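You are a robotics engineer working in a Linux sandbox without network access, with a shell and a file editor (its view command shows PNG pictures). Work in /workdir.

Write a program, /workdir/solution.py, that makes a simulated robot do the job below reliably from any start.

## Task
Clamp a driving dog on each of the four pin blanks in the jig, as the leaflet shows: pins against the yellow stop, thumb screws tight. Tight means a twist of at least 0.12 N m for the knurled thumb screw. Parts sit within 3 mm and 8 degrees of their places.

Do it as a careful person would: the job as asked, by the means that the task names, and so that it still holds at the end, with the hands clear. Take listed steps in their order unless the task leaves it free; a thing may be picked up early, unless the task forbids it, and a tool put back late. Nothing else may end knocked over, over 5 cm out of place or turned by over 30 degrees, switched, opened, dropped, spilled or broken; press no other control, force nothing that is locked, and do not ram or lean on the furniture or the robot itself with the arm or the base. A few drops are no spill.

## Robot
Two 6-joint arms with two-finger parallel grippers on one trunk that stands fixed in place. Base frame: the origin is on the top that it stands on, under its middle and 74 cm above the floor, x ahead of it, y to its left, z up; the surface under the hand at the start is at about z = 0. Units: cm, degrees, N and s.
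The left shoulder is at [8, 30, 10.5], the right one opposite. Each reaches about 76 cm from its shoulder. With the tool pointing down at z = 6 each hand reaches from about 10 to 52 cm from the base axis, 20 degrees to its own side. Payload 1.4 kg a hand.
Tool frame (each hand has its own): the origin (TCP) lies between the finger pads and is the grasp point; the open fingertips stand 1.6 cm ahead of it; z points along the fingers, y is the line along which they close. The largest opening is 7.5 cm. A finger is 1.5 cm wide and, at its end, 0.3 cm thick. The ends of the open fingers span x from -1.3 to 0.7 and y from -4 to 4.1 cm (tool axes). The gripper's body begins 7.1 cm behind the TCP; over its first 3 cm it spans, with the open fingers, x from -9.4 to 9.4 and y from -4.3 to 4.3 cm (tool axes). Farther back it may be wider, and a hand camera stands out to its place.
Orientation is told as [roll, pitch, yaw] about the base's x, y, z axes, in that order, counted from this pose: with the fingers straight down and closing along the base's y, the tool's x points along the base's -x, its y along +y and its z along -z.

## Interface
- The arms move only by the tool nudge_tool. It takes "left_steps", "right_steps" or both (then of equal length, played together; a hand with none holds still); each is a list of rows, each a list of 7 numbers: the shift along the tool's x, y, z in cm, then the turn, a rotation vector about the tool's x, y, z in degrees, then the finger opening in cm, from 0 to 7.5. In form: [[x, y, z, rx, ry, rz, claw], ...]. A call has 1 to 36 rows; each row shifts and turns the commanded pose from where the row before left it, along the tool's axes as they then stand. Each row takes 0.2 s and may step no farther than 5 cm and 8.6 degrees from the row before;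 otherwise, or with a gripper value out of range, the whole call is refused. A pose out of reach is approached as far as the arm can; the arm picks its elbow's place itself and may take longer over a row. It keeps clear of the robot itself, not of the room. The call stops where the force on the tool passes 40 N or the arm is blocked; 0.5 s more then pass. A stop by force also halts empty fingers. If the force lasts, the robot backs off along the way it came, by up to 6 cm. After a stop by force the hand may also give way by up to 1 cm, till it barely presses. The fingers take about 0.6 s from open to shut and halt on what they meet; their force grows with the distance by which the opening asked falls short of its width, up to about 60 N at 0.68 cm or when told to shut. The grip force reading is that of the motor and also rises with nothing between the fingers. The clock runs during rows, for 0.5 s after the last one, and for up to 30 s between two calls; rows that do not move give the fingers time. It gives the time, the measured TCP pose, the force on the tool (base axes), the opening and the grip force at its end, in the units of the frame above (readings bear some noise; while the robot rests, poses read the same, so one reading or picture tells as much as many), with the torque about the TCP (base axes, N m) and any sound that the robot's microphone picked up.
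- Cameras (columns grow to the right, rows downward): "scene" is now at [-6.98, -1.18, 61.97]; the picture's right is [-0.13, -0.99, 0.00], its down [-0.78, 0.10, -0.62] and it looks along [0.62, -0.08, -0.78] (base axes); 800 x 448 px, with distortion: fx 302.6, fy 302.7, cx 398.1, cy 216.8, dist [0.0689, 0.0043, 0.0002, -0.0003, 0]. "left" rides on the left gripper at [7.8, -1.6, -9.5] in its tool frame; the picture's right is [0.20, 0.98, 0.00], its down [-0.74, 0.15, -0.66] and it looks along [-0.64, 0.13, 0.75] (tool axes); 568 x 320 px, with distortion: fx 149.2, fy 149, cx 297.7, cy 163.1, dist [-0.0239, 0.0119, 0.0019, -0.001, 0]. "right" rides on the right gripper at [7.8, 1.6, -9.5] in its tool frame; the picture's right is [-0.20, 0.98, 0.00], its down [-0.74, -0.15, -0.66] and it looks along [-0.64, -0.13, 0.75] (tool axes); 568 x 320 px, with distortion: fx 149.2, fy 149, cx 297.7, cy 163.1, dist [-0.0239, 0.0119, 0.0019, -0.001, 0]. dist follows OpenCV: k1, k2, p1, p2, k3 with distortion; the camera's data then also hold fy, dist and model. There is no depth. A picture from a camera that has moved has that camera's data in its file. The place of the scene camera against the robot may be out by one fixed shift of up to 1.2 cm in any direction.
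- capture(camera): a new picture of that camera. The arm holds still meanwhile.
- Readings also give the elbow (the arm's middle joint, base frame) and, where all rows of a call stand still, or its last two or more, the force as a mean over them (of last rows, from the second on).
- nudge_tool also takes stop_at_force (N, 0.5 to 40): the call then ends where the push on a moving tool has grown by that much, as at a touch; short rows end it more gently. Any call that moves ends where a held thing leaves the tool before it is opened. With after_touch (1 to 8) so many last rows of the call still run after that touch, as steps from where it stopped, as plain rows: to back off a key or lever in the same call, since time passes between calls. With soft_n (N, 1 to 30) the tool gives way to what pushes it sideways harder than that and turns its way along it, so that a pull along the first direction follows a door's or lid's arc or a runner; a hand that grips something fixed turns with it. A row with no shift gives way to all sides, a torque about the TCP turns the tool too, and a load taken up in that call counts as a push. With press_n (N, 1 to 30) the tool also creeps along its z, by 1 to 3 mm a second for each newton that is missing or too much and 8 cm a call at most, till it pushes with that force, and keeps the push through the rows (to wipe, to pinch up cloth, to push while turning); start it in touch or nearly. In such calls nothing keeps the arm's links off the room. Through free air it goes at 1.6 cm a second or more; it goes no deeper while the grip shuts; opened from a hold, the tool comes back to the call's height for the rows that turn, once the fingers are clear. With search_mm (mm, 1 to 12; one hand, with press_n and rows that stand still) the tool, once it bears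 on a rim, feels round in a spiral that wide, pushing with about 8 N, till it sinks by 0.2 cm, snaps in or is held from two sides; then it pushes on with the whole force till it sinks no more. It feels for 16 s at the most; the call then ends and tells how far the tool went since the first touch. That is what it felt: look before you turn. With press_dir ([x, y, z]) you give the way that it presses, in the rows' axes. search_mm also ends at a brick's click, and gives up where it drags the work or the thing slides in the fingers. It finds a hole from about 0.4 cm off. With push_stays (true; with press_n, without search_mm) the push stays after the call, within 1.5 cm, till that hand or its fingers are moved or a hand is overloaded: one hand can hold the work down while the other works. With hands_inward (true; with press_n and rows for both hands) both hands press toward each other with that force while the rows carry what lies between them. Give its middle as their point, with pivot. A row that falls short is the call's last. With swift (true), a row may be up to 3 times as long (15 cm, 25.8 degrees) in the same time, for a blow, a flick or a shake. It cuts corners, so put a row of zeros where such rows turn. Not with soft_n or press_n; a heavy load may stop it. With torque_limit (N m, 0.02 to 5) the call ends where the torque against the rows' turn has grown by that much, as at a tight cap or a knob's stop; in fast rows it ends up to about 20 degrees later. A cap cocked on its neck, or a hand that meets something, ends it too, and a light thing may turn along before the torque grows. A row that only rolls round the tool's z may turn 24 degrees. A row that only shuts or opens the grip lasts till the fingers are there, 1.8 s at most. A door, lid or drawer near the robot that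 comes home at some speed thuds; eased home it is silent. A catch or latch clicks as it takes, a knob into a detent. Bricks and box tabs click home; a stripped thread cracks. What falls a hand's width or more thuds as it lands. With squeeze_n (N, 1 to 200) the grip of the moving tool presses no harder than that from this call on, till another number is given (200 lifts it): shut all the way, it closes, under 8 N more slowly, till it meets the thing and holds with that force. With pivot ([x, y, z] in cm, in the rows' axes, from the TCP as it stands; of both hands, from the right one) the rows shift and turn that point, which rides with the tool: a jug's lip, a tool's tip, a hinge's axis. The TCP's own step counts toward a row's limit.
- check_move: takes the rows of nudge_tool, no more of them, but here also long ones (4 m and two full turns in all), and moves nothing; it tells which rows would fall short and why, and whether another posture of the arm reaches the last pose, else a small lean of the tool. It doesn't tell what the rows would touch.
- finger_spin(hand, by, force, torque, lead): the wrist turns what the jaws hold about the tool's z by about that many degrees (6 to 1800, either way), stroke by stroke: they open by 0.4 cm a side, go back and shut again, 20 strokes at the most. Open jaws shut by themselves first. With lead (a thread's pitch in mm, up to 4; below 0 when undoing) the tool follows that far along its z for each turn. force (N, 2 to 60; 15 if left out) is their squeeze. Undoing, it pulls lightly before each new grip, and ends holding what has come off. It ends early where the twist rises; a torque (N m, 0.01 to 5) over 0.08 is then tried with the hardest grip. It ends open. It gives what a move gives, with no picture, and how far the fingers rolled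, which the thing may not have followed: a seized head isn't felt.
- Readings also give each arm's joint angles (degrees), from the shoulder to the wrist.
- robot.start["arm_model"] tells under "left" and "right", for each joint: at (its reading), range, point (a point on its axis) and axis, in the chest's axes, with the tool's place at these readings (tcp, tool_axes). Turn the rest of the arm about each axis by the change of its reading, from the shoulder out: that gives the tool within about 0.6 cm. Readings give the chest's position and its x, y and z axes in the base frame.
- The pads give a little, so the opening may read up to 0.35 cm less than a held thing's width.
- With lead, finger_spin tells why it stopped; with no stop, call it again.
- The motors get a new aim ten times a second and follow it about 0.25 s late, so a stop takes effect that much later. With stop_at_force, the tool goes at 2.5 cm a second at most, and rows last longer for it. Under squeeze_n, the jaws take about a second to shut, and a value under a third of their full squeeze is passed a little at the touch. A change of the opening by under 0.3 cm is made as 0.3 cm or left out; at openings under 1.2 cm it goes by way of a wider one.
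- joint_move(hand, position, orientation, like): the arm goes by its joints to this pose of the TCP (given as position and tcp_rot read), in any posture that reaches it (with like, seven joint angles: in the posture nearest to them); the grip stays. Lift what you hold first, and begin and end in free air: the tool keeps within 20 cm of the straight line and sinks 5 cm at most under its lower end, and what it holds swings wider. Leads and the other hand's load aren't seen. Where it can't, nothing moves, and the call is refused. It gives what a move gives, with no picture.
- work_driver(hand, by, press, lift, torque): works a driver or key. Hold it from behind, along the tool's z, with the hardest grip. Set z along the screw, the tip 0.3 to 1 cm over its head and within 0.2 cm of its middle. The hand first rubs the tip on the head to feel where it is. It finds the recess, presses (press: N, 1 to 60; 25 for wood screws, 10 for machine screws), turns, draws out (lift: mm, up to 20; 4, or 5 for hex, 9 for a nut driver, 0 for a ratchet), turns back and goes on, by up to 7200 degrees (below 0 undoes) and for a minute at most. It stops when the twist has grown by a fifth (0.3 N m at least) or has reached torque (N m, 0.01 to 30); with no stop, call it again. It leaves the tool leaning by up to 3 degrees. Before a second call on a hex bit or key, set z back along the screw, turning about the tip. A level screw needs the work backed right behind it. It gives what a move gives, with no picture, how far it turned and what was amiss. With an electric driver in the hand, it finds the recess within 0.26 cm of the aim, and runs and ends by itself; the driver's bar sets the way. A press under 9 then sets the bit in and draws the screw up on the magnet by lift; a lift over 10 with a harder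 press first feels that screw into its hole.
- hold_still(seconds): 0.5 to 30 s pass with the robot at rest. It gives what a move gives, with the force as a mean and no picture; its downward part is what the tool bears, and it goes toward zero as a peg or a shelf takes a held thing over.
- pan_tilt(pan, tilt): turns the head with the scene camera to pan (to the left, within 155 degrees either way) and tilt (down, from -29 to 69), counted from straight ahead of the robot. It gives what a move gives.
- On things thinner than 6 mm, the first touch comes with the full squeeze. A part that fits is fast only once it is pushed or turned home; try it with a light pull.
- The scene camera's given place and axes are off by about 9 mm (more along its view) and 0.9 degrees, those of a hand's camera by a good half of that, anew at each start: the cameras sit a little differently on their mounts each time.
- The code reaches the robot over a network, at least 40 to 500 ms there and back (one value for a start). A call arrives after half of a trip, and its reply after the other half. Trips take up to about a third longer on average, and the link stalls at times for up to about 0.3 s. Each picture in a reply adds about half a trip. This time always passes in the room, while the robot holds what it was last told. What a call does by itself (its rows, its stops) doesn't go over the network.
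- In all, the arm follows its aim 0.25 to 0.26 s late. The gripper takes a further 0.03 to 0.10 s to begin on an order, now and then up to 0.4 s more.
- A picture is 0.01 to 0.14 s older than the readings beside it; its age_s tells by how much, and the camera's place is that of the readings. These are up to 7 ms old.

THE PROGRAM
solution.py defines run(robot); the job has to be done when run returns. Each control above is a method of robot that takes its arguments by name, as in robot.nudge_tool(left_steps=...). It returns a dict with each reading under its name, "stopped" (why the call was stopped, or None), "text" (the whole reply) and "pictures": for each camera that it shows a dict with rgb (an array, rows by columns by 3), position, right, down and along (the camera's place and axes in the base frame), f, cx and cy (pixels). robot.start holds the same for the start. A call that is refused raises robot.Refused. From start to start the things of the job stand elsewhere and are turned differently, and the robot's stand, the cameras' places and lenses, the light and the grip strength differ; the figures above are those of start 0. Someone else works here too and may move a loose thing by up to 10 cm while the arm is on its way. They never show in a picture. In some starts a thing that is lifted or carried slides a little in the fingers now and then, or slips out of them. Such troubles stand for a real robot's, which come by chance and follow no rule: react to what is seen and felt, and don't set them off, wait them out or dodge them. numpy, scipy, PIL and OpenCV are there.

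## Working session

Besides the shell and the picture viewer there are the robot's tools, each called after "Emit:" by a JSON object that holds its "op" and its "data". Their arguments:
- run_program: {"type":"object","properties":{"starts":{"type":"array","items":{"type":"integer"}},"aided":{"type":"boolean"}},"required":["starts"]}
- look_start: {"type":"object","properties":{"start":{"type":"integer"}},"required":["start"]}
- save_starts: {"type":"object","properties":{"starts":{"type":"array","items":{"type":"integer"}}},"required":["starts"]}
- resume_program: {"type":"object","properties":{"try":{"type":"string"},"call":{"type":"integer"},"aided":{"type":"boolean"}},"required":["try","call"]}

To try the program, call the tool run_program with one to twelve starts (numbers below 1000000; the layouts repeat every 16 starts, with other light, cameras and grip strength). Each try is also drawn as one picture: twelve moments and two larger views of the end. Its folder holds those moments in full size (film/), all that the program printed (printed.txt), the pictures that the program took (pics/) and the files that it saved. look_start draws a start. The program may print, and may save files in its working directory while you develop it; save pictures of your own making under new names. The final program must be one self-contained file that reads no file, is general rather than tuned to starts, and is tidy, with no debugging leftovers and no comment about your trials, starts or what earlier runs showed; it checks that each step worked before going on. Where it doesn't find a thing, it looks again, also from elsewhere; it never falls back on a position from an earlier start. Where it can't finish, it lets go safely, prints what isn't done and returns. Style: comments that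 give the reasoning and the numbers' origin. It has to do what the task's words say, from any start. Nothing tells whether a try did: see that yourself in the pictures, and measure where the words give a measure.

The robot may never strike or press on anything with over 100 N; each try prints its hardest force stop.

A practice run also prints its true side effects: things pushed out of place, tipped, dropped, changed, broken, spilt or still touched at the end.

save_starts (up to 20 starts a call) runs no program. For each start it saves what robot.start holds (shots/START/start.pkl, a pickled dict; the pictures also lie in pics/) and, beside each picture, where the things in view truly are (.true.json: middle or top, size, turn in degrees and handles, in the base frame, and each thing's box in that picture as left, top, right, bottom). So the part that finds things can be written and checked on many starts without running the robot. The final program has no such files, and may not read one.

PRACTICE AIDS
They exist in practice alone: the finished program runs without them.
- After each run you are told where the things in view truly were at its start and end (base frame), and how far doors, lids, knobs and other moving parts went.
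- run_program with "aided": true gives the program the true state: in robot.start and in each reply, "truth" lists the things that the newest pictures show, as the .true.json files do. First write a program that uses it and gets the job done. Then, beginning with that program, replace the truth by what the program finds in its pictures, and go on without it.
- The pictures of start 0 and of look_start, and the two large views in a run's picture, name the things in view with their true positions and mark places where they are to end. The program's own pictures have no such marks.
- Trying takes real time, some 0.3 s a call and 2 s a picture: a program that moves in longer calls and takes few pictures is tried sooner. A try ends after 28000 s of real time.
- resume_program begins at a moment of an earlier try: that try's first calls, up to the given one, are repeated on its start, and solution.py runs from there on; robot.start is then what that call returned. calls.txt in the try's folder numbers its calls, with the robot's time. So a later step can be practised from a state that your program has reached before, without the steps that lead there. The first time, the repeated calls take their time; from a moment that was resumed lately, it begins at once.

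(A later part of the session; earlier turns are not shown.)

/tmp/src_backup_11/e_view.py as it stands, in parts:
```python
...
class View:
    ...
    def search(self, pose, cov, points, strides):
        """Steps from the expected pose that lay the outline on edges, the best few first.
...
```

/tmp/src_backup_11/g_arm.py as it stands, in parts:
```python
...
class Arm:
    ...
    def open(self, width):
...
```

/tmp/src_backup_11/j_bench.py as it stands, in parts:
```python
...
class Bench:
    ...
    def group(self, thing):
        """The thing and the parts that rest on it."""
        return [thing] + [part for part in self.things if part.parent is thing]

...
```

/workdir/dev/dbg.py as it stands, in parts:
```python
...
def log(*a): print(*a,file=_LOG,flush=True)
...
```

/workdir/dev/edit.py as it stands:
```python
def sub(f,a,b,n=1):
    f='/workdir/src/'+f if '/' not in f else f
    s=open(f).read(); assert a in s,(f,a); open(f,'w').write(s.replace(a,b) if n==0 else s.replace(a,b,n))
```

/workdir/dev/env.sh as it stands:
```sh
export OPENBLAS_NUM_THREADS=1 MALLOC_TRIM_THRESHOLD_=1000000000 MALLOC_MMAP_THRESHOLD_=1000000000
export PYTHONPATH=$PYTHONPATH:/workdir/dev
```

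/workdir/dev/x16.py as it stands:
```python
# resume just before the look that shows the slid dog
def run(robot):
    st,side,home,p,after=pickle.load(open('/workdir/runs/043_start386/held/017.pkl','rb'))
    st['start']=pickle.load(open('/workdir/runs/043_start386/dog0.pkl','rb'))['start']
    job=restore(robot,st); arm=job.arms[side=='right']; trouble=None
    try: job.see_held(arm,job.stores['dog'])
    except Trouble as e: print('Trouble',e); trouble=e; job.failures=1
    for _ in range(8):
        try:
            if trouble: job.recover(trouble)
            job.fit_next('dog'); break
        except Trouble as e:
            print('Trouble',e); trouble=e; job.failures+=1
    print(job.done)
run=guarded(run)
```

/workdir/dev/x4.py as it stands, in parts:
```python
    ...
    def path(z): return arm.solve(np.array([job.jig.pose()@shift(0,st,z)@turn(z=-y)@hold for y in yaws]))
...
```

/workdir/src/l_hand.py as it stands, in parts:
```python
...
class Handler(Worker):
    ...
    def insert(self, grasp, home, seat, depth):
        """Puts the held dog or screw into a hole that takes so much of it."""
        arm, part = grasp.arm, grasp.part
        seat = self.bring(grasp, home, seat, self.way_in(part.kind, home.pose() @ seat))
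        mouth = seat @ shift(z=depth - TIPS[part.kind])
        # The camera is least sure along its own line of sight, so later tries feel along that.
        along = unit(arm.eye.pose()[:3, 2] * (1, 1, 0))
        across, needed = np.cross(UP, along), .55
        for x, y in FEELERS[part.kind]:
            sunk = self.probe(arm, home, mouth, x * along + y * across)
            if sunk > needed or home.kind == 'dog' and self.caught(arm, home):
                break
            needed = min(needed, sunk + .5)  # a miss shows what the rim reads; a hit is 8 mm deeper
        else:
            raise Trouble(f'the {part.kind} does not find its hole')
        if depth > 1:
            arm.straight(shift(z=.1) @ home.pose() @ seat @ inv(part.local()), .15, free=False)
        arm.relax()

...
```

```bash
cd /workdir && cat src/m_loose.py src/n_run.py
```

```text
# -------------------------------------------------------------------- parts that have fallen

def all_round(rest, count, span=360):
    return [turn(z=yaw) @ rest for yaw in np.arange(count) * span / count]


def grid(reach, spacing):
    return np.insert(patch(-reach, reach, -reach, reach, spacing), 2, 0, 1)


# How a part comes to rest on a level surface: a dog on its rim and tail, on its face or with its
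# tail in a hole; a screw on its side or on its head.
ON_RIM, ON_FACE = shift(z=1.72) @ turn(x=71), shift(z=.69) @ turn(y=90)
ON_SIDE, ON_HEAD = shift(z=HEAD_RADIUS) @ turn(x=90), shift(z=HEAD_HALF) @ turn(x=180)
RESTS = {'dog': all_round(ON_RIM, 15) + all_round(ON_FACE, 12) + all_round(shift(z=2.5), 6, 180),
         'screw': all_round(ON_SIDE, 12) + [ON_HEAD], 'pin': all_round(shift(z=PIN_RADIUS), 24, 180)}
ASTRAY = {'dog': (.5, .5, .5, 12, 12, 12), 'screw': (.5, .5, .5, 12, 12, 12), 'pin': (.7, .7, .7, 5, 5, 5)}
FLAT = np.array([.5, .5, .03, 1, 1, 10])  # in the base's axes: a part that lies flat can only slide and turn
# How a part is laid down so that it can be taken the right way up. A screw that is tipped from
# its head by more than 58 degrees falls onto its side.
LAID = {'dog': [ON_RIM, ON_FACE], 'screw': [ON_SIDE, shift(z=1.3) @ turn(x=108), ON_HEAD], 'pin': RESTS['pin'][:1]}
STORE_DEPTHS = {'dog': 2.4, 'screw': 1.3}  # how deep a part stands in its block


class Finder(Job):
    """Finds a part that has fallen, and gets it into a pose from which it can be fitted."""

    def level(self, kind, pose):
        """The height of the highest thing under a part's body."""
        tops, balls = [0], PART_BALLS[kind]
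        for thing in (self.jig, *self.stores.values()):
            local = apply(inv(thing.pose()) @ pose, balls[balls[:, 2] == 0, :3])
            for middle, half, _ in thing.shape.bounds:
                size = abs(middle[:3, :3]) @ half
                if (abs(local - middle[:3, 3]) < size)[:, :2].all(1).any():
                    tops.append(middle[2, 3] + size[2])
        return max(tops)

    def settled(self, kind, pose):
        """The nearest pose in which a part lies flat on what is under it, and the spread about that."""
        rest = min(RESTS[kind], key=lambda rest: angle(rest[2, :3], pose[2, :3]))[2]
        pose = pose @ turn(*unit(np.cross(rest[:3], pose[2, :3])) * angle(rest[:3], pose[2, :3]))
        pose[2, 3] = rest[3] + self.level(kind, pose)
        return pose, steps_in(pose, FLAT)

    def guesses(self, view, part, point):
        """The poses about a point at which a lost part fits one picture best."""
        tiles = point * (1, 1, 0) + grid(16, 4)
        tiles = tiles[(norm(tiles - point) < 17) & view.framed(apply(inv(view.eye.pose()), tiles))]
        starts = [frame(tile + UP * self.level(part.kind, frame(tile) @ rest)) @ rest
                  for tile in tiles for rest in RESTS[part.kind]]
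        poses = []
        for fit in view.trawl(part, self.belief, starts, grid(2, .2), ASTRAY[part.kind], 50):
            pose = view.eye.pose() @ fit.pose
            if fit.quality > FOUND and all(norm((pose - other)[:3] @ (1, 0, 1, 1)) > .5 for other in poses):
                poses.append(pose)
        return poses[:12]

    def support(self, views, part, pose, spread):
        """Each picture's count of edges for a part near a pose, beyond chance, and the pose they agree on."""
        for _ in range(2):  # the second round judges the pose that the first has found
            with self.belief.trial(part):
                part.put(self.belief, pose, spread)
                merits = np.zeros(len(views))
                for k, view in enumerate(views):
                    fit = view.fit([part])
                    merits[k] = (fit.quality - STILL_THERE) * fit.count
                    if merits[k] > 0:
                        view.accept(part, fit)
                pose = part.pose()
        balls = PART_BALLS[part.kind]
        sunk = (apply(pose, balls[:, :3])[:, 2] < .2 * balls[:, 3] - .2).any()
        return merits * (not sunk), pose

    def reseat(self, part, pose):
        """Tells whether a part is in its place at an open station after all, and if so enters it there."""
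        kind, local = part.kind, inv(self.jig.pose()) @ pose
        axis = 2 if kind == 'screw' else 0
        for y in set(STATIONS) - self.fitted[kind].keys():
            # A pin may be any way along, and a screw any way down its thread.
            miss = (local - shift(y=y) @ TARGETS[kind])[:3, 3] * (kind != 'pin', 1, .4 if kind == 'screw' else 1)
            if norm(miss) < .35 and abs(local[axis, axis]) > .98 and (kind == 'pin' or local[2, 2] > .98):
                self.fitted[kind][y] = part
                part.put(self.jig, local, NUDGED / 2)
                if kind == 'pin':
                    part.put(self.jig, *self.lying(part, y))
        return part.known()

    def hunt(self, part):
        """Looks for a lost part about its last place, till three pictures agree on where it lies."""
        kind, hint = part.kind, part.nominal[:3, 3] * (1, 1, 0) + UP
        seats = [self.stores[kind].pose() @ place for place in PLACES[kind]] + self.open_places(kind)
        views, poses, point = [], [], hint
        for _ in range(5):
            for view in self.close_views(part, point, 2):
                self.see_home(view, self.belief)
                view.shelve(part)
                views = [view, *views[:5]]
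                poses += self.guesses(view, part, point)
            judged = sorted((self.support(views, part, pose, ASTRAY[kind]) for pose in poses + seats),
                            key=lambda pair: (norm(pair[1][:3, 3] - hint) / 4) ** 2 - pair[0].sum())
            (merits, pose), poses = judged[0], [pose for _, pose in judged[:10]]
            if (merits > 5).sum() > 2 and merits.sum() > 24:
                if not self.reseat(part, pose):
                    # The pictures tell height and tilt poorly, so it is taken to lie flat if that fits too.
                    flat, spread = self.settled(kind, pose)
                    lying, flat = self.support(views, part, flat, spread)
                    part.put(self.belief, *(flat, spread / 2) if lying.sum() > .75 * merits.sum() else (pose, NUDGED))
                return
            promising = merits.sum() > 8 and norm(pose[:3, 3] - point) > .5
            point = pose[:3, 3] if promising else apply(frame(hint) @ turn(z=self.dice.uniform(0, 360)), (15, 0, 0))
        part.put(None, frame(hint), 0)
        raise Trouble(f'the {kind} that was lost is not found')

    def free_spots(self, part):
        """Bare spots amid the things and the arms, where there is sure to be table; the nearest first."""
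        feet = [arm.chain.base for arm in self.arms]
        corners = [thing.pose()[:3, 3] for thing in (self.jig, *self.stores.values())]
        corners += [foot + (ahead, 0, 0) for foot in feet for ahead in (0, 20)]  # the hands begin farther out
        spots = self.dice.dirichlet([.25] * len(corners), 2000) @ corners * (1, 1, 0)
        # A hand cannot lean freely within 20 cm of a shoulder or of the head's post.
        spots = spots[np.min([norm((spots - foot)[:, :2]) for foot in (*feet, MAST[0, :3])], 0) > 20]
        free = np.full(len(spots), np.inf)
        for thing in self.things:
            if thing.known() and thing is not part:
                middle, half, _ = thing.shape.hull
                outside = abs(apply(inv(thing.pose() @ middle), spots)) - half
                free = np.minimum(free, norm(np.maximum(outside, 0)))
        needed, chosen = min(norm(PART_BALLS[part.kind][:, :3]).max() + 1.5, free.max() - 1), []
        for spot in sorted(spots[free >= needed], key=lambda spot: norm(spot - part.pose()[:3, 3])):
            if all(norm(spot - other) > 4 for other in chosen):
                chosen.append(spot)
        return chosen[:8]

    def own_seat(self, part):
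        return PLACES[part.kind][self.parts[part.kind].index(part)]

    def stopover(self, part):
        """A grasp on a loose part, and a home and seat for it from which it can then be fitted.

        Best is its store, where a dog may face any way and so lets the hand lean as it likes.
        Else the part is laid on the table, where it can be taken anew.
        """
        kind, options, store = part.kind, grips(part.kind, True), self.stores[part.kind]
        extra = np.array([option[3] for option in options])
        takes, turns = np.array(self.takes(part, options)).transpose(1, 0, 2)
        takes += self.whim(takes.shape)

        def grasp(side, k):
            return Grasp(self.arms[side], part, options[k], twins(kind)[int(turns[side, k])][0])

        seats = [self.own_seat(part) @ turn(z=yaw) for yaw in range(0, 180, 20 if kind == 'dog' else 180)]
        stows = self.gives(kind, options, store.pose() @ seats)[:, :, 0] + extra
        total = takes + stows
        if np.isfinite(total.min()):
            j, side, k = np.unravel_index(total.argmin(), total.shape)
            return grasp(side, k), store, seats[j]
        onward = np.r_[self.gives(kind, options, self.open_places(kind))[:, :, 0] + extra, stows].min(0)
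        seat, total = self.table_seat(part, options, takes + extra / 9, onward)
        return grasp(*np.unravel_index(total.argmin(), total.shape)), self.belief, seat

    def table_seat(self, part, options, takes, onward):
        """The best pose on the table for changing grips, and each arm's cost of getting there with each grip."""
        kind, least, best, rests = part.kind, np.inf, None, []
        for rest in LAID[kind]:  # only the best few grips for either leg are worth trying
            barred = 99 * ~above_table(kind, options, rest)
            chosen = np.c_[np.argsort(takes + barred)[:, :25], np.argsort(onward + barred)[:, :60]]
            rests += [(pose, chosen) for pose in all_round(rest, 8)]
        for spot in self.free_spots(part):
            for pose, chosen in rests:
                seat, there = frame(spot) @ pose, np.full(takes.shape, np.inf)
                for arm, row, few in zip(self.arms, there, chosen):
                    row[few] = self.costs(arm, [options[k] for k in few], twins(kind), seat,
                                          [shift(z=LIFTS[kind]) @ seat], [part])[0]
                cost = (takes + there).min() + min((there + onward).min(), 50) + self.dice.uniform()
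                if cost < least:
                    least, best = cost, (seat, takes + there)
            if least < 25:
                break
        if not best:
            raise Trouble(f'the {kind} lies where no hand gets at it')
        return best

    def leave(self, grasp, home, seat):
        """Puts the held part on the table or into its store, and lets go."""
        part, flat = grasp.part, home is self.belief
        if flat or part.kind == 'pin':
            self.lay(grasp, home, seat)
        else:
            self.insert(grasp, home, seat, STORE_DEPTHS[part.kind])
        if not self.let_go(grasp, home, *self.settled(part.kind, seat) if flat else (seat, IN_STORE[part.kind])):
            raise Missing(part)

    def urgent(self, kind):
        """The parts to look after, should they have fallen.

        A fallen part comes first, as it may lie in the way of the others. But they may be in its
        way too, so after three failures one of them gets its turn.
        """
        stored = any(part.parent is self.stores[kind] for part in self.parts[kind])
        return [] if stored and self.failures % 4 == 3 else self.parts[kind]

    def errand_for(self, kind):
        for part in self.urgent(kind) * 3:
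            if part.parent is self.belief:
                errand = self.plan([part])
                if errand:
                    return errand
                grasp, home, seat = self.stopover(part)
                self.errand = grasp, None
                self.take(grasp)
                self.leave(grasp, home, seat)
        return super().errand_for(kind)

    def fit_next(self, kind):
        for part in self.urgent(kind):
            if not part.known():
                self.hunt(part)
        super().fit_next(kind)


# ------------------------------------------------------------------------- when a step fails

class Supervisor(Finder):
    """Works through the leaflet's steps and mends what goes wrong."""

    def __init__(self, robot):
        super().__init__(robot)
        self.mishaps = Trouble, robot.Refused, ValueError  # the last from a fit or posture with no solution

    def station_of(self, part):
        return next((y for y, fitted in self.fitted[part.kind].items() if fitted is part), None)

    def lose(self, part):
        """Strikes a part off wherever it was. Its last place is kept as a hint."""
        station = self.station_of(part)
        self.fitted[part.kind].pop(station, None)
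        self.done[part.kind].discard(station)
        part.put(None, part.pose(), 0)

    def back_off(self, arm):
        """Gets a hand out of the work: upward with a part that it carries, else open and backward."""
        part = arm.held
        if part and self.station_of(part) is not None:  # a pin that was being slid stays in its dog
            part.put(self.jig, *self.lying(part, self.station_of(part)))
        elif part and arm.width < EMPTY:
            self.lose(part)
        elif part:
            if self.room(arm).clearance(arm.angles()[None])[0] < 1:
                arm.lift(LIFTS[part.kind])
            return
        arm.open(arm.claw or max(arm.width + 1.1, 2.3))
        if self.room(arm).clearance(arm.angles()[None], 3)[0] < 2:
            arm.straight(arm.behind(arm.pose()))

    def put_back(self, grasp):
        """Returns the held part to its store or, failing that, sets it down on the bare table."""
        arm, part = grasp.arm, grasp.part
        with suppress(Trouble):
            self.leave(grasp, self.stores[part.kind], self.own_seat(part))
        self.back_off(arm)
        if arm.held:
            with suppress(Trouble):
                self.go(arm, self.over_table(arm))
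            self.set_down(arm)
            self.back_off(arm)

    def over_table(self, arm):
        """The posture with the most room in which an upright hand holds its part over a free spot."""
        poses = [frame(spot + 10 * UP) @ axes for spot in self.free_spots(arm.held) for axes in all_round(DOWNWARD, 12)]
        postures = arm.solve(np.array(poses))
        postures = postures[arm.margin(postures) > 10]
        if not len(postures):
            raise Trouble('no free spot is within reach')
        room = self.room(arm, alone=True).clearance(postures)
        return postures[np.argmax(room - norm((postures - arm.angles()) * LEVERS) / 50)]

    def set_down(self, arm):
        """Lowers a held part to whatever lies under it, and lets go."""
        path = arm.solve(line(arm.pose(), shift(z=-arm.pose()[2, 3]) @ arm.pose(), 100))
        free = np.cumprod((arm.margin(path) > 0) & (self.room(arm).clearance(np.nan_to_num(path)) > .1))
        if free.any():
            arm.glide(path[:free.sum()], .3, free=False)
        self.lose(arm.held)
        arm.open(arm.width + 1.1)

    def recover(self, trouble):
        for arm in self.arms:
            with suppress(Stopped):  # one arm may be hemmed in till the other has drawn back
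                self.back_off(arm)
            arm.loosen(.3)
        thing = getattr(trouble, 'thing', None)
        if thing and thing.kind in STORES:  # one sighting of so small a part may be chance
            sightings = (self.see_part(view, thing, NUDGED) for view in self.close_views(thing, thing.pose()[:3, 3], 3))
            if len(list(islice(filter(None, sightings), 2))) < 2:
                self.lose(thing)
        elif thing is self.jig or thing and len(self.group(thing)) > 1:  # an empty store no longer matters
            self.seek([thing])
        if any(arm.held for arm in self.arms):
            grasp, station = self.errand
            if self.failures > 1 or station is None:  # a fresh grasp may do better
                self.put_back(grasp)

    def work(self):
        self.survey()
        trouble = None
        for _ in range(50):  # twelve parts, and room for retries
            kinds = [kind for kind in STORES if len(self.done[kind]) < len(STATIONS)]
            if not kinds or self.failures > 9:
                break
            try:
                if trouble:
                    self.recover(trouble)
                self.fit_next(kinds[0])
                trouble, self.failures = None, 0
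            except self.mishaps as error:
                print(f'Trouble with a {kinds[0]}: {error}')
                trouble, self.failures = error, self.failures + 1

    def finish(self):
        """Leaves the hands empty and clear of the work."""
        for arm in self.arms:
            with suppress(*self.mishaps):
                self.back_off(arm)
                if arm.held:
                    self.put_back(self.errand[0])
            with suppress(*self.mishaps):
                if arm.held:
                    self.set_down(arm)
                self.back_off(arm)
                self.park(arm, self.heart() + np.outer((0, 12, 24), UP), np.full(3, 12))


def run(robot):
    job = Supervisor(robot)
    try:
        job.work()
    except job.mishaps as error:
        print(f'Cannot begin: {error}')
    job.finish()
    steps = {'dog': 'dogs seated', 'pin': 'pins against the stop', 'screw': 'screws tight'}
    counts = ', '.join(f'{len(job.done[kind])} of {len(STATIONS)} {text}' for kind, text in steps.items())
    print('Done:' if all(len(done) == len(STATIONS) for done in job.done.values()) else 'NOT done; only', counts)
```

```bash
cd /workdir && ls runs/036_start321 | head -20; grep -h "ENTER" runs/03[468]_*/log.txt runs/043_*/log.txt 2>/dev/null | head -3; python - <<'E'
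import glob,re,collections
import numpy as np
vals=[]
seqs=[]
for f in sorted(glob.glob('/workdir/runs/03[468]_*/log.txt')+glob.glob('/workdir/runs/04[23]_*/log.txt')):
    cur=[]
    for l in open(f):
        m=re.search(r'ENTER depth (-?[\d.]+)',l)
        if m: cur.append(float(m.group(1)))
        elif cur and ('PLACE' in l.upper() or 'let_go' in l or 'TAKE' in l.upper() or 'Trouble' in l):
            seqs.append((f.split('/')[3],cur)); cur=[]
print(len(seqs))
for f,s in seqs:
    if len(s)>1 or s[0]<.65: print(f,s)
E
```

```text
calls.txt
dog0.pkl
dog0_1.pkl
dog1.pkl
dog2.pkl
dog2_1.pkl
dog3.pkl
dog3_1.pkl
film
film.png
held
log.txt
pics
pin0.pkl
pin1.pkl
pin2.pkl
pin3.pkl
printed.txt
rec.pkl
screw0.pkl
   ENTER depth 0.72
   ENTER depth 0.76
   ENTER depth 0.04
38
034_start227 [0.84, 0.76, 0.76, 0.86]
034_start229 [0.7, 1.16, 0.77, 0.85, 0.78, 0.79]
034_start231 [0.88, 0.92, 0.72, 0.86, 0.76]
034_start231 [0.0, -0.0, -0.01, 0.52, 0.75]
034_start233 [0.67, 0.61, 1.08, 0.94]
036_start321 [0.53, 0.77, 0.99, 0.84]
036_start321 [0.88, -0.0, -0.02, -0.02, -0.02, 0.0, -0.0, -0.01, -0.04, -0.03, 0.31, -0.12, -0.07]
036_start321 [-0.08, -0.08, -0.07, -0.09, -0.1, -0.06, -0.07, -0.07, -0.11, 0.71]
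036_start323 [0.71, 0.95, 0.74]
036_start327 [0.91, 1.16, 1.08, 0.96, 0.79, 0.78]
036_start328 [0.97, 0.97, 1.05, 0.86, 0.7]
036_start330 [0.13, 0.88, 0.91, 0.87]
036_start330 [0.79, 0.8]
036_start334 [1.35, 0.82, 0.01, 0.79, 0.07, 1.04]
038_start353 [0.7, 0.74, 0.96, 0.79]
038_start354 [0.48, 0.32, 0.45, 0.24, 0.96, -0.04, -0.04, 0.86, 1.02, 0.06, 0.89]
038_start355 [0.92, 0.84, 0.92, 0.9]
038_start361 [0.83, 0.69, 0.89, 0.78]
042_start3 [0.79, 0.81, 0.94, 0.72]
042_start9 [0.86, 0.79, 0.21, 0.2, 0.87, 0.89]
043_start380 [0.97, -0.0, 1.06, 1.0]
043_start383 [0.88, 0.89, 0.01, 0.7, 0.06, 0.06, 0.71]
043_start383 [0.2, 0.85, 0.73, 0.7]
043_start384 [-0.02, 1.02, 0.91, 1.3, -0.04, -0.04, -0.03, -0.03, -0.03, -0.03, 0.9]
043_start384 [0.77, 0.54, 0.71]
043_start386 [0.28, 0.27, 0.28, 0.26, 0.27, 0.28, 0.26, 0.25, 0.24, 0.27, 0.22, 0.26, 0.28, 0.23, 0.26, 0.28]
043_start386 [1.23, 0.88, -0.01, 0.71]
043_start387 [0.77, 0.8, 0.79, 0.77]
043_start388 [0.78, 0.75, 1.02]
043_start388 [0.82, 0.8, 0.79]
043_start390 [1.02, 0.97, 0.94, 0.7]
043_start390 [0.76, 0.75, 0.75]
043_start393 [0.84, 0.01, 0.95, 0.8, 0.8]
```

```bash
cd /workdir && grep -h "ENTER" runs/03[2468]_*/log.txt runs/04[234]_*/log.txt | awk '{printf "%.1f\n",$3}' | sort -n | uniq -c; grep -n "ENTER depth -0.[2-9]\|ENTER depth -1" runs/03[2468]_*/log.txt runs/04[234]_*/log.txt | head -20
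```

```text
      2 -0.7
     17 -0.2
     38 -0.1
     23 -0.0
      9 0.0
     14 0.1
     24 0.2
     18 0.3
      3 0.4
     10 0.5
     65 0.6
     90 0.7
    223 0.8
     74 0.9
     48 1.0
     25 1.1
      5 1.2
      3 1.3
      1 1.4
runs/032_start205/log.txt:341:   ENTER depth -0.21
runs/032_start205/log.txt:385:   ENTER depth -0.22
runs/032_start205/log.txt:602:   ENTER depth -0.21
runs/032_start205/log.txt:742:   ENTER depth -0.23
runs/032_start205/log.txt:758:   ENTER depth -0.23
runs/032_start205/log.txt:795:   ENTER depth -0.24
runs/032_start205/log.txt:810:   ENTER depth -0.21
runs/032_start205/log.txt:844:   ENTER depth -0.21
runs/032_start205/log.txt:863:   ENTER depth -0.24
runs/032_start205/log.txt:894:   ENTER depth -0.22
runs/032_start205/log.txt:910:   ENTER depth -0.24
runs/044_start386/log.txt:97:   ENTER depth -0.68
runs/044_start386/log.txt:326:   ENTER depth -0.70
```

```bash
cd /workdir && . dev/env.sh && python - <<'E'
import sys; sys.path.insert(0,'/workdir/dev')
from edit import sub
sub('l_hand.py',"""            needed = min(needed, sunk + .5)  # a miss shows what the rim reads; a hit is 8 mm deeper
""","""            needed = np.clip(sunk + .5, .3, needed)  # a miss shows what the rim reads; a hit is 8 mm deeper
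""")
E
cp -r src /tmp/src_backup_12; python dev/build.py dev/dbg.py dev/x16.py
```

```text
(no output)
```

Emit:
{"op": "resume_program", "data": {"try": "043_start386", "call": 39, "aided": true}}

```text
start 386: the program ran to its end; ended at 128 s after 18 calls; force stops 0; side effects: none; picture: runs/045_start386/film.png
truly, at the start (base frame, cm): tailed driving dog middle [16.3, -5.4, 3.7], turned -170.0 degrees; plain pin blank middle [79.9, 6.8, 2.6], turned -149.0 degrees; tailed driving dog middle [10.0, -6.5, 3.7], turned -170.0 degrees; plain pin blank middle [76.3, 4.6, 2.6], turned -149.0 degrees; tailed driving dog middle [17.3, -11.7, 3.7], turned -170.0 degrees; plain pin blank middle [72.7, 2.4, 2.6], turned -149.0 degrees; tailed driving dog middle [11.0, -12.8, 3.7], turned -170.0 degrees; plain pin blank middle [69.2, 0.2, 2.6], turned -149.0 degrees; knurled thumb screw middle [31.7, 19.3, 1.8], turned -163.0 degrees; knurled thumb screw middle [26.7, 17.7, 1.8], turned -163.0 degrees; knurled thumb screw middle [33.2, 14.3, 1.8], turned -163.0 degrees; knurled thumb screw middle [28.3, 12.8, 1.8], turned -163.0 degrees; screw block middle [30.0, 16.0, 0.9], turned -163.0 degrees; dog block middle [13.6, -9.1, 1.4], turned -170.0 degrees; pin rest middle [74.5, 3.5, 1.4], turned -149.0 degrees
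truly, at the end (base frame, cm): tailed driving dog middle [46.5, -5.4, 4.3], turned -178.0 degrees; plain pin blank middle [79.9, 6.8, 2.6], turned -149.0 degrees; tailed driving dog middle [10.0, -6.5, 3.7], turned -170.0 degrees; plain pin blank middle [76.3, 4.6, 2.6], turned -149.0 degrees; tailed driving dog middle [53.5, -5.4, 4.3], turned -180.0 degrees; plain pin blank middle [72.7, 2.4, 2.6], turned -149.0 degrees; tailed driving dog middle [11.0, -12.8, 3.7], turned -170.0 degrees; plain pin blank middle [69.2, 0.2, 2.6], turned -149.0 degrees; knurled thumb screw middle [31.7, 19.3, 1.8], turned -163.0 degrees; knurled thumb screw middle [26.7, 17.7, 1.8], turned -163.0 degrees; knurled thumb screw middle [33.2, 14.3, 1.8], turned -163.0 degrees; knurled thumb screw middle [28.3, 12.8, 1.8], turned -163.0 degrees; screw block middle [30.0, 16.0, 0.9], turned -163.0 degrees; dog block middle [13.6, -9.1, 1.4], turned -170.0 degrees; pin rest middle [74.5, 3.5, 1.4], turned -149.0 degrees
Trouble the dog has slid in the fingers
{'dog': {10.5, 3.5}, 'pin': set(), 'screw': set()}
calls 57 views 7 real 34 cpu 8
```

```bash
cd /workdir && . dev/env.sh && python dev/build.py && wc -l solution.py && awk 'length>120' solution.py | wc -l && (python -m pyflakes solution.py 2>&1 | head) ; cat src/a_geometry.py src/b_chain.py src/c_shapes.py
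```

```text
2514 solution.py
0
python3.13: No module named pyflakes
"""Clamps a driving dog on each of four pin blanks, in the leaflet's order: dogs, pins, thumb screws.

The holes leave under a millimetre of room, while the arms read centimetres wrong and stick in
their joints. So the program keeps one estimate (a Kalman filter) of where each thing is and of how
each arm and camera errs, feeds it by fitting the things' outlines to the pictures, and steers the
joints with their friction allowed for. Units: cm, degrees, N. A pose is a 4 x 4 matrix.
"""
from contextlib import contextmanager, suppress
from itertools import islice, product

import cv2
import numpy as np
from scipy.fft import irfft2, rfft2
from scipy.optimize import linear_sum_assignment
from scipy.sparse.csgraph import dijkstra
from scipy.spatial.transform import Rotation


class Trouble(Exception):
    """A step did not work; the text says what was seen or felt."""


class Stopped(Trouble):
    """The robot did not carry a move through."""


class Missing(Trouble):
    def __init__(self, thing, how='is not seen where it should be'):
        super().__init__(f'the {thing.kind} {how}')
        self.thing = thing


# ---------------------------------------------------------------------------------- geometry

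def frame(place=(0, 0, 0), axes=np.eye(3)):
    pose = np.eye(4)
    pose[:3, :3], pose[:3, 3] = axes, place
    return pose


def shift(x=0, y=0, z=0):
    return frame((x, y, z))


def turn(x=0, y=0, z=0):
    return step((0, 0, 0, x, y, z))


def step(move):
    """The pose reached by a shift (first three numbers) and a rotation vector (last three)."""
    return frame(move[:3], cv2.Rodrigues(np.radians(np.array(move[3:], float)))[0])


def inv(pose):
    return frame(-pose[:3, 3] @ pose[:3, :3], pose[:3, :3].T)


def gap(a, b):
    """The step, in a's axes, that leads from pose a to pose b."""
    d = inv(a) @ b
    return np.r_[d[:3, 3], Rotation.from_matrix(d[:3, :3]).as_rotvec(degrees=True)]


def steps_in(pose, sizes):
    """Steps of these sizes along and about the outer axes, as columns in the pose's own axes."""
    return np.kron(np.eye(2), pose[:3, :3].T) * sizes


def apply(pose, points):
    return np.asarray(points) @ pose[:3, :3].T + pose[:3, 3]


def norm(v):
    return np.sqrt(np.einsum('...i,...i', v, v))


def unit(v):
    return v / (norm(v)[..., None] + 1e-12)


def angle(a, b):
    return np.degrees(np.arccos(np.clip(np.einsum('...i,...i', unit(a), unit(b)), -1, 1)))


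def line(a, b, count):
    """Poses along the straight way from a to b, without a itself."""
    return np.array([a @ step(gap(a, b) * k / count) for k in range(1, count + 1)])


UP = np.array([0., 0, 1])
DOWNWARD = np.diag([-1., 1, -1, 1])  # the tool's pose at roll = pitch = yaw = 0


# -------------------------------------------------------------------------------- kinematics

JOINTS = [0, 1, 3, 4, 5, 6]  # of the seven angles in a reading, the third never moves
SQUARE = np.array([0., 0, 90, 0, 90, 0])  # upper arm upright, forearm and tool straight ahead
TIP = 1.6  # the fingertips stand this far ahead of the TCP


def hand_balls():
    """Balls that fill the gripper, as (x, y, z, radius, finger) with the fingers shut.

    A finger is a wedge whose outline was measured in the hand cameras' pictures; the body's
    sizes are those of the robot's description.
    """
    balls = []
    for z in (1.45, 1, .5, 0, -.6, -1.3, -2.1, -3, -4, -5, -6.2):
        back = np.interp(-z, (-TIP, 3.7, 4.8), (-.8, -4.6, -9.4))
        front = np.interp(-z, (-TIP, 1.3), (.5, .7))
        radius = np.interp(-z, (-TIP, 1.3, 5), (.15, .4, 1.35))
        count = int((front - back - 2 * radius) / max(.6, 1.5 * radius)) + 2
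        for x in np.linspace(back + radius, front - radius, count):
            balls += [(x, side * radius, z, radius, side) for side in (-1, 1)]
    balls += [(x, y, -8.3, 1.5, 0) for x in (-8, -5.6, -3.2, -.7) for y in (-2.9, 0, 2.9)]
    balls += [(-4.4, 0, z, 3.3, 0) for z in (-11, -14, -17)]
    return np.array(balls + [(-8, 0, -10, 1.6, 0)])


HAND_BALLS = hand_balls()
# (link, ahead of the base axis, height, radius) in the square posture, from the scene pictures
LINK_BALLS = np.array(
    [(0, 0, 3, 4.6), (0, 1, 9.5, 5), (1, 2, 16, 3.6), (1, 2, 21, 3.6), (1, 2, 26, 4),
     (1, 2, 31, 5), (1, 2, 37, 5.5), (2, 5, 43, 5.8), (2, 12, 44, 4.5), (2, 17, 44, 4.2),
     (2, 22, 44, 4.2), (2, 27, 43.5, 4.5), (3, 30, 46, 4), (3, 34, 48.5, 3.8)])


class Chain:
    """One arm as its motors see it: poses from joint angles and back, for many at once."""

    def __init__(self, start, side):
        model = start['arm_model'][side]
        chest = frame(start['chest position'], np.transpose(start['chest axes']))
        self.low, self.high = np.array(model['range'], float)[JOINTS].T
        self.zero = np.array(model['at'])[JOINTS]
        self.points = apply(chest, model['point'])[JOINTS]
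        self.axes = unit(np.array(model['axis'])[JOINTS] @ chest[:3, :3].T)
        axes = Rotation.from_matrix(np.transpose(model['tool_axes'])).as_matrix()
        self.tcp = chest @ frame(model['tcp'], axes)
        # Counted from the square posture, the links' lengths can be read off directly.
        self.points, self.axes, self.tcp = self.joints(SQUARE)
        self.zero = SQUARE
        self.base = self.points[0]

    def links(self, q):
        """How each link has moved from the posture self.zero."""
        a = np.radians(q - self.zero)[..., None, None]
        k = np.cross(np.eye(3), self.axes[:, None])
        links = np.zeros(a.shape[:-2] + (4, 4))
        links[..., :3, :3] = np.eye(3) + np.sin(a) * k + (1 - np.cos(a)) * (k @ k)
        links[..., :3, 3] = self.points - (links[..., :3, :3] @ self.points[..., None])[..., 0]
        links[..., 3, 3] = 1
        for j in range(1, 6):
            links[..., j, :, :] = links[..., j - 1, :, :] @ links[..., j, :, :]
        return links

    def tool(self, q):
        return self.links(q)[..., 5, :, :] @ self.tcp

    def joints(self, q):
        """Each joint's point and axis, and the tool's pose."""
        links = self.links(q)
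        points = (links[:, :3, :3] @ self.points[..., None])[..., 0] + links[:, :3, 3]
        return points, (links[:, :3, :3] @ self.axes[..., None])[..., 0], links[5] @ self.tcp

    def jacobian(self, q):
        """The tool's step, in its own axes, for a degree of each joint."""
        points, axes, tool = self.joints(q)
        moves = np.radians(np.cross(axes, tool[:3, 3] - points))
        return np.c_[moves @ tool[:3, :3], axes @ tool[:3, :3]].T

    def solve(self, poses):
        """Elbow-up joint angles for the poses; NaN beyond the arm's length."""
        shoulder, elbow, wrist, crossing = self.points[1:5].copy()
        crossing[2] = self.points[5, 2]  # where the last two joints' axes meet
        upper, fore, neck = norm(elbow - shoulder), norm(wrist - elbow), crossing[0] - wrist[0]
        w = poses[..., :3, :3] @ apply(inv(self.tcp), crossing) + poses[..., :3, 3] - self.base
        swing = np.arctan2(w[..., 1], w[..., 0])
        a = poses[..., :3, :3] @ self.tcp[:3, :3].T
        c, s = np.cos(swing)[..., None], np.sin(swing)[..., None]
        ahead, aside = c * a[..., 0, :] + s * a[..., 1, :], c * a[..., 1, :] - s * a[..., 0, :]
        pitch = np.arctan2(-a[..., 2, 0], ahead[..., 0])
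        yaw = np.arcsin(np.clip(aside[..., 0], -1, 1))
        roll = np.arctan2(-aside[..., 2], aside[..., 1])
        r = norm(w[..., :2]) - neck * np.cos(pitch) - (shoulder - self.base)[0]
        z = w[..., 2] + neck * np.sin(pitch) - (shoulder - self.base)[2]
        bend = (r * r + z * z - upper ** 2 - fore ** 2) / (2 * upper * fore)
        bend = np.arccos(np.where(abs(bend) < 1, bend, np.nan))
        lean = np.arctan2(r, z) - np.arctan2(fore * np.sin(bend), upper + fore * np.cos(bend))
        bend = bend + np.arcsin((wrist - elbow)[2] / fore) - np.pi / 2
        q = np.stack([swing, lean, bend, pitch - lean - bend, yaw, roll], -1)
        return SQUARE + np.degrees(q) * np.sign(self.axes.sum(1))

    def margin(self, q):
        """Degrees left to the nearest limit.

        The elbow is kept from straightening (at 14) and the shoulder from leaning far back,
        where no camera has looked.
        """
        low = np.maximum(self.low, (-180, -45, 20, -180, 10, -180))
        return np.nan_to_num(np.minimum(q - low, self.high - q).min(-1), nan=-99)

    def balls(self, q, hand):
        """Centres of the link balls and then of the hand's balls, for each posture in q."""
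        links = self.links(q)
        own = links[..., LINK_BALLS[:, 0].astype(int), :3, :]
        x, y = self.base[0] + LINK_BALLS[:, 1:2], self.base[1]
        arm = own[..., 0] * x + own[..., 1] * y + own[..., 2] * LINK_BALLS[:, 2:3] + own[..., 3]
        tool = links[..., 5, :, :] @ self.tcp
        held = hand[:, :3] @ np.swapaxes(tool[..., :3, :3], -1, -2) + tool[..., None, :3, 3]
        return np.concatenate([arm, held], -2), np.r_[LINK_BALLS[:, 3], hand[:, 3]]


# ------------------------------------------------------------------------------------ shapes
# All sizes were measured by fitting these outlines to close pictures from several sides.

class Shape:
    """Edges for the cameras to find, convex lumps that hide things, and bounds for the arms."""

    def __init__(self):
        self.edges, self.lumps, self.bounds = [], [], []

    @staticmethod
    def layout(outline, level, axis):
        points = np.full((len(outline), 3), float(level))
        points[:, [(axis + 1) % 3, (axis + 2) % 3]] = outline
        return points

    def prism(self, outline, low, high, axis=2, smooth=False, lumps=(slice(None),), foot=True):
        """An anticlockwise outline drawn out along an axis.

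        A smooth side shows only as a silhouette. lumps splits a hollow outline into convex parts.
        Without foot, the lower edges are left out: they are lost in shadow or in the next part.
        """
        a, b, end = self.layout(outline, low, axis), self.layout(outline, high, axis), np.eye(3)[axis]
        sides = unit(np.cross(np.roll(a, -1, 0) - a, end))
        for i in range(len(a)):
            self.edges += [(b[i - 1], b[i], sides[i - 1], end, False),
                           (a[i], b[i], sides[i - 1], sides[i], smooth)]
            if foot:
                self.edges.append((a[i - 1], a[i], sides[i - 1], -end, False))
        for part in lumps:
            sides = unit(np.cross(np.roll(a[part], -1, 0) - a[part], end))
            self.lumps.append(np.c_[np.r_[sides, [end, -end]],
                                    np.r_[(sides * a[part]).sum(1), high, -low]])
        axes = np.roll(np.eye(3), 2 - axis, 1)
        corner, far = a.min(0), b.max(0)
        self.bounds.append((frame((corner + far) / 2, axes), (far - corner) @ axes / 2, smooth))
        return self

    def box(self, x0, x1, y0, y1, z0, z1, **options):
        return self.prism([(x0, y0), (x1, y0), (x1, y1), (x0, y1)], z0, z1, **options)

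    @staticmethod
    def circle(middle, radius, count):
        t = (np.arange(count) + .5) * 2 * np.pi / count
        return middle + radius * (1 + 3.3 / count ** 2) * np.c_[np.cos(t), np.sin(t)]

    def rod(self, radius, low, high, axis=2, middle=(0, 0), **options):
        return self.prism(self.circle(middle, radius, 24), low, high, axis, True, **options)

    def rim(self, radius, level, axis=2, middle=(0, 0), facing=1):
        """The mouth of a hole."""
        a, out = self.layout(self.circle(middle, radius, 16), level, axis), np.eye(3)[axis] * facing
        self.edges += [(a[i - 1], a[i], out, out, False) for i in range(16)]
        return self

    def done(self):
        """Packs the lists into arrays and lays points 1.2 mm apart along the edges."""
        a, b, self.face1, self.face2, self.smooth = map(np.array, zip(*self.edges))
        counts = np.ceil(norm(b - a) / .12).astype(int)
        self.owner = np.repeat(np.arange(len(a)), counts)
        along = np.concatenate([(np.arange(n) + .5) / n for n in counts])[:, None]
        self.points = a[self.owner] + along * (b - a)[self.owner]
        self.strides = ((b - a) / counts[:, None])[self.owner]
        self.middles = (a + b) / 2
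        self.planes = np.concatenate(self.lumps)
        self.first = np.cumsum([0] + [len(lump) for lump in self.lumps[:-1]])
        corner, far = np.r_[a, b].min(0), np.r_[a, b].max(0)
        self.hull = (frame((corner + far) / 2), (far - corner) / 2, False)
        return self

    def hides(self, eye, points):
        """Whether the sight lines from eye to the points pass through the shape."""
        rise = (points - eye) @ self.planes[:, :3].T + 1e-9
        reach = (self.planes[:, 3] - .03 - self.planes[:, :3] @ eye) / rise
        enter = np.maximum.reduceat(np.where(rise < 0, reach, 0), self.first, 1)
        leave = np.minimum.reduceat(np.where(rise > 0, reach, 1), self.first, 1)
        return (enter < leave).any(1)


# The jig's origin is on the table under the middle of the row of holes; x points to the stop.
STATIONS = (-10.5, -3.5, 3.5, 10.5)
RAIL_TOP, STOP_FACE, AXIS_HEIGHT = 4.02, 2.13, 5.64
V_BLOCKS, V_HALF = (-10.6, -3.4), .7


def jig_shape():
    jig = Shape().box(-12.71, 3.25, -15.86, 15.86, 0, .86, foot=False)
    jig.box(-1.19, 1.23, -12.98, 12.98, .86, RAIL_TOP).box(STOP_FACE, 3.12, -12.96, 12.96, .86, 6.34)
    cheek = np.array([(RAIL_TOP, .775), (4.49, .775), (4.86, .924), (4.86, 1.21), (RAIL_TOP, 1.21)])
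    vee = np.array([(0, .86), (1.49, .86), (1.49, 6.05), (1.24, 6.05), (0, 4.815),
                    (-1.24, 6.05), (-1.49, 6.05), (-1.49, .86)])
    for y in STATIONS:
        jig.prism(cheek, y - 1.4, y + 1.4, 1).prism(cheek[::-1] * (1, -1), y - 1.4, y + 1.4, 1)
        jig.rim(.37, RAIL_TOP, middle=(0, y))
        for x in V_BLOCKS:
            jig.prism(vee + (y, 0), x - V_HALF, x + V_HALF, 0, lumps=(slice(5), [4, 5, 6, 7, 0]))
    return jig.done()


# A dog's origin is the middle of its ring, x along the bore, z toward the threaded boss.
BOSS_TOP, TAIL = 1.9, 4.6
# A screw's origin is the middle of its head, a pin's its own middle with x along it.
HEAD_RADIUS, HEAD_HALF, SHANK = 1.09, .5, 2.3
PIN_RADIUS, PIN_HALF = .6, 7.5


def dog_shape():
    dog = Shape().rod(1.7, -.69, .69, 0).rim(.78, .69, 0).rim(.78, -.69, 0, facing=-1)
    dog.rod(.65, 1.4, BOSS_TOP, foot=False).rim(.3, BOSS_TOP)
    return dog.rod(.3, -TAIL, -1.5).done()


def rest_shape():
    rest = Shape().box(-8.2, 8.2, -3.43, 3.43, 0, .8)
    for side in (-1, 1):
        y0, y1 = sorted((3.43 * side, 5. * side))
        rest.box(-8.2, 8.2, y0, y1, 0, 2)
        for x in np.add.outer(PIN_PLACES, (-1.035, 1.035)).ravel():
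            rest.box(x - .345, x + .345, y0, y1, 2, 2.68, foot=False)
    return rest.done()


def sheet_at(height):
    """How far behind its easel's middle the leaflet is at a height: it leans back by 30 degrees."""
    return height * .571 - 9.9


def leaflet_shape():
    """An A3 sheet on an easel. Only the sheet is sought; the easel is given its full width."""
    low, high = (sheet_at(.4), .4), (sheet_at(26.1), 26.1)
    sheet = Shape().prism([low, (low[0] + .3, .3), (high[0] + .3, 26), high], -21.2, 21.2, 0)
    corners = np.array([(-21.2, *low), (21.2, *low), (21.2, *high), (-21.2, *high)])
    front = np.array([0, -.87, .5])
    sheet.edges = [(corners[i - 1], corners[i], front, -front, False) for i in range(4)]
    sheet.bounds = [(shift(0, sheet_at(13.2), 13.2) @ turn(-30), np.array([21.2, .3, 15]), False),
                    (shift(0, 5.5, 10) @ turn(20), np.array([21.2, .3, 10.6]), False),
                    (shift(0, 0, .3), np.array([21.2, 9.65, .3]), False)]
    return sheet.done()


PIN_PLACES = (-6.3, -2.1, 2.1, 6.3)
# Pins and screws are drawn a little short, since their chamfered ends look it.
SHAPES = {
    'jig': jig_shape(),
    'leaflet': leaflet_shape(),
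    'dog': dog_shape(),
    'pin': Shape().rod(PIN_RADIUS, .06 - PIN_HALF, PIN_HALF - .06, 0).done(),
    'screw': Shape().rod(HEAD_RADIUS, -HEAD_HALF, HEAD_HALF).rod(.3, .12 - SHANK, -.4).done(),
    'dog block': Shape().box(-5.75, 5.75, -5.25, 5.25, 0, 2.8).done(),
    'pin rest': rest_shape(),
    'screw block': Shape().box(-4.5, 4.5, -4.5, 4.5, 0, 1.72).done(),
}
STORES = {'dog': 'dog block', 'pin': 'pin rest', 'screw': 'screw block'}
# where the parts wait in their stores
PLACES = {
    'dog': [shift(x, y, 5) @ turn(z=90) for x in (-3.2, 3.2) for y in (-3.2, 3.2)],
    'pin': [shift(x, 0, 2.6) @ turn(z=90) for x in PIN_PLACES],
    'screw': [shift(x, y, 2.7) for x in (-2.6, 2.6) for y in (-2.6, 2.6)],
}
# balls (x, y, z, radius) round a part that is carried
PART_BALLS = {
    'dog': np.array([(0, 0, 0, 1.8)] + [(0, 0, z, .35) for z in np.linspace(-TAIL + .3, -2, 4)]),
    'pin': np.array([(x, 0, 0, .7) for x in np.linspace(-7, 7, 13)]),
    'screw': np.array([(0, 0, 0, 1.2), (0, 0, .3 - SHANK, .35)]),
}
```

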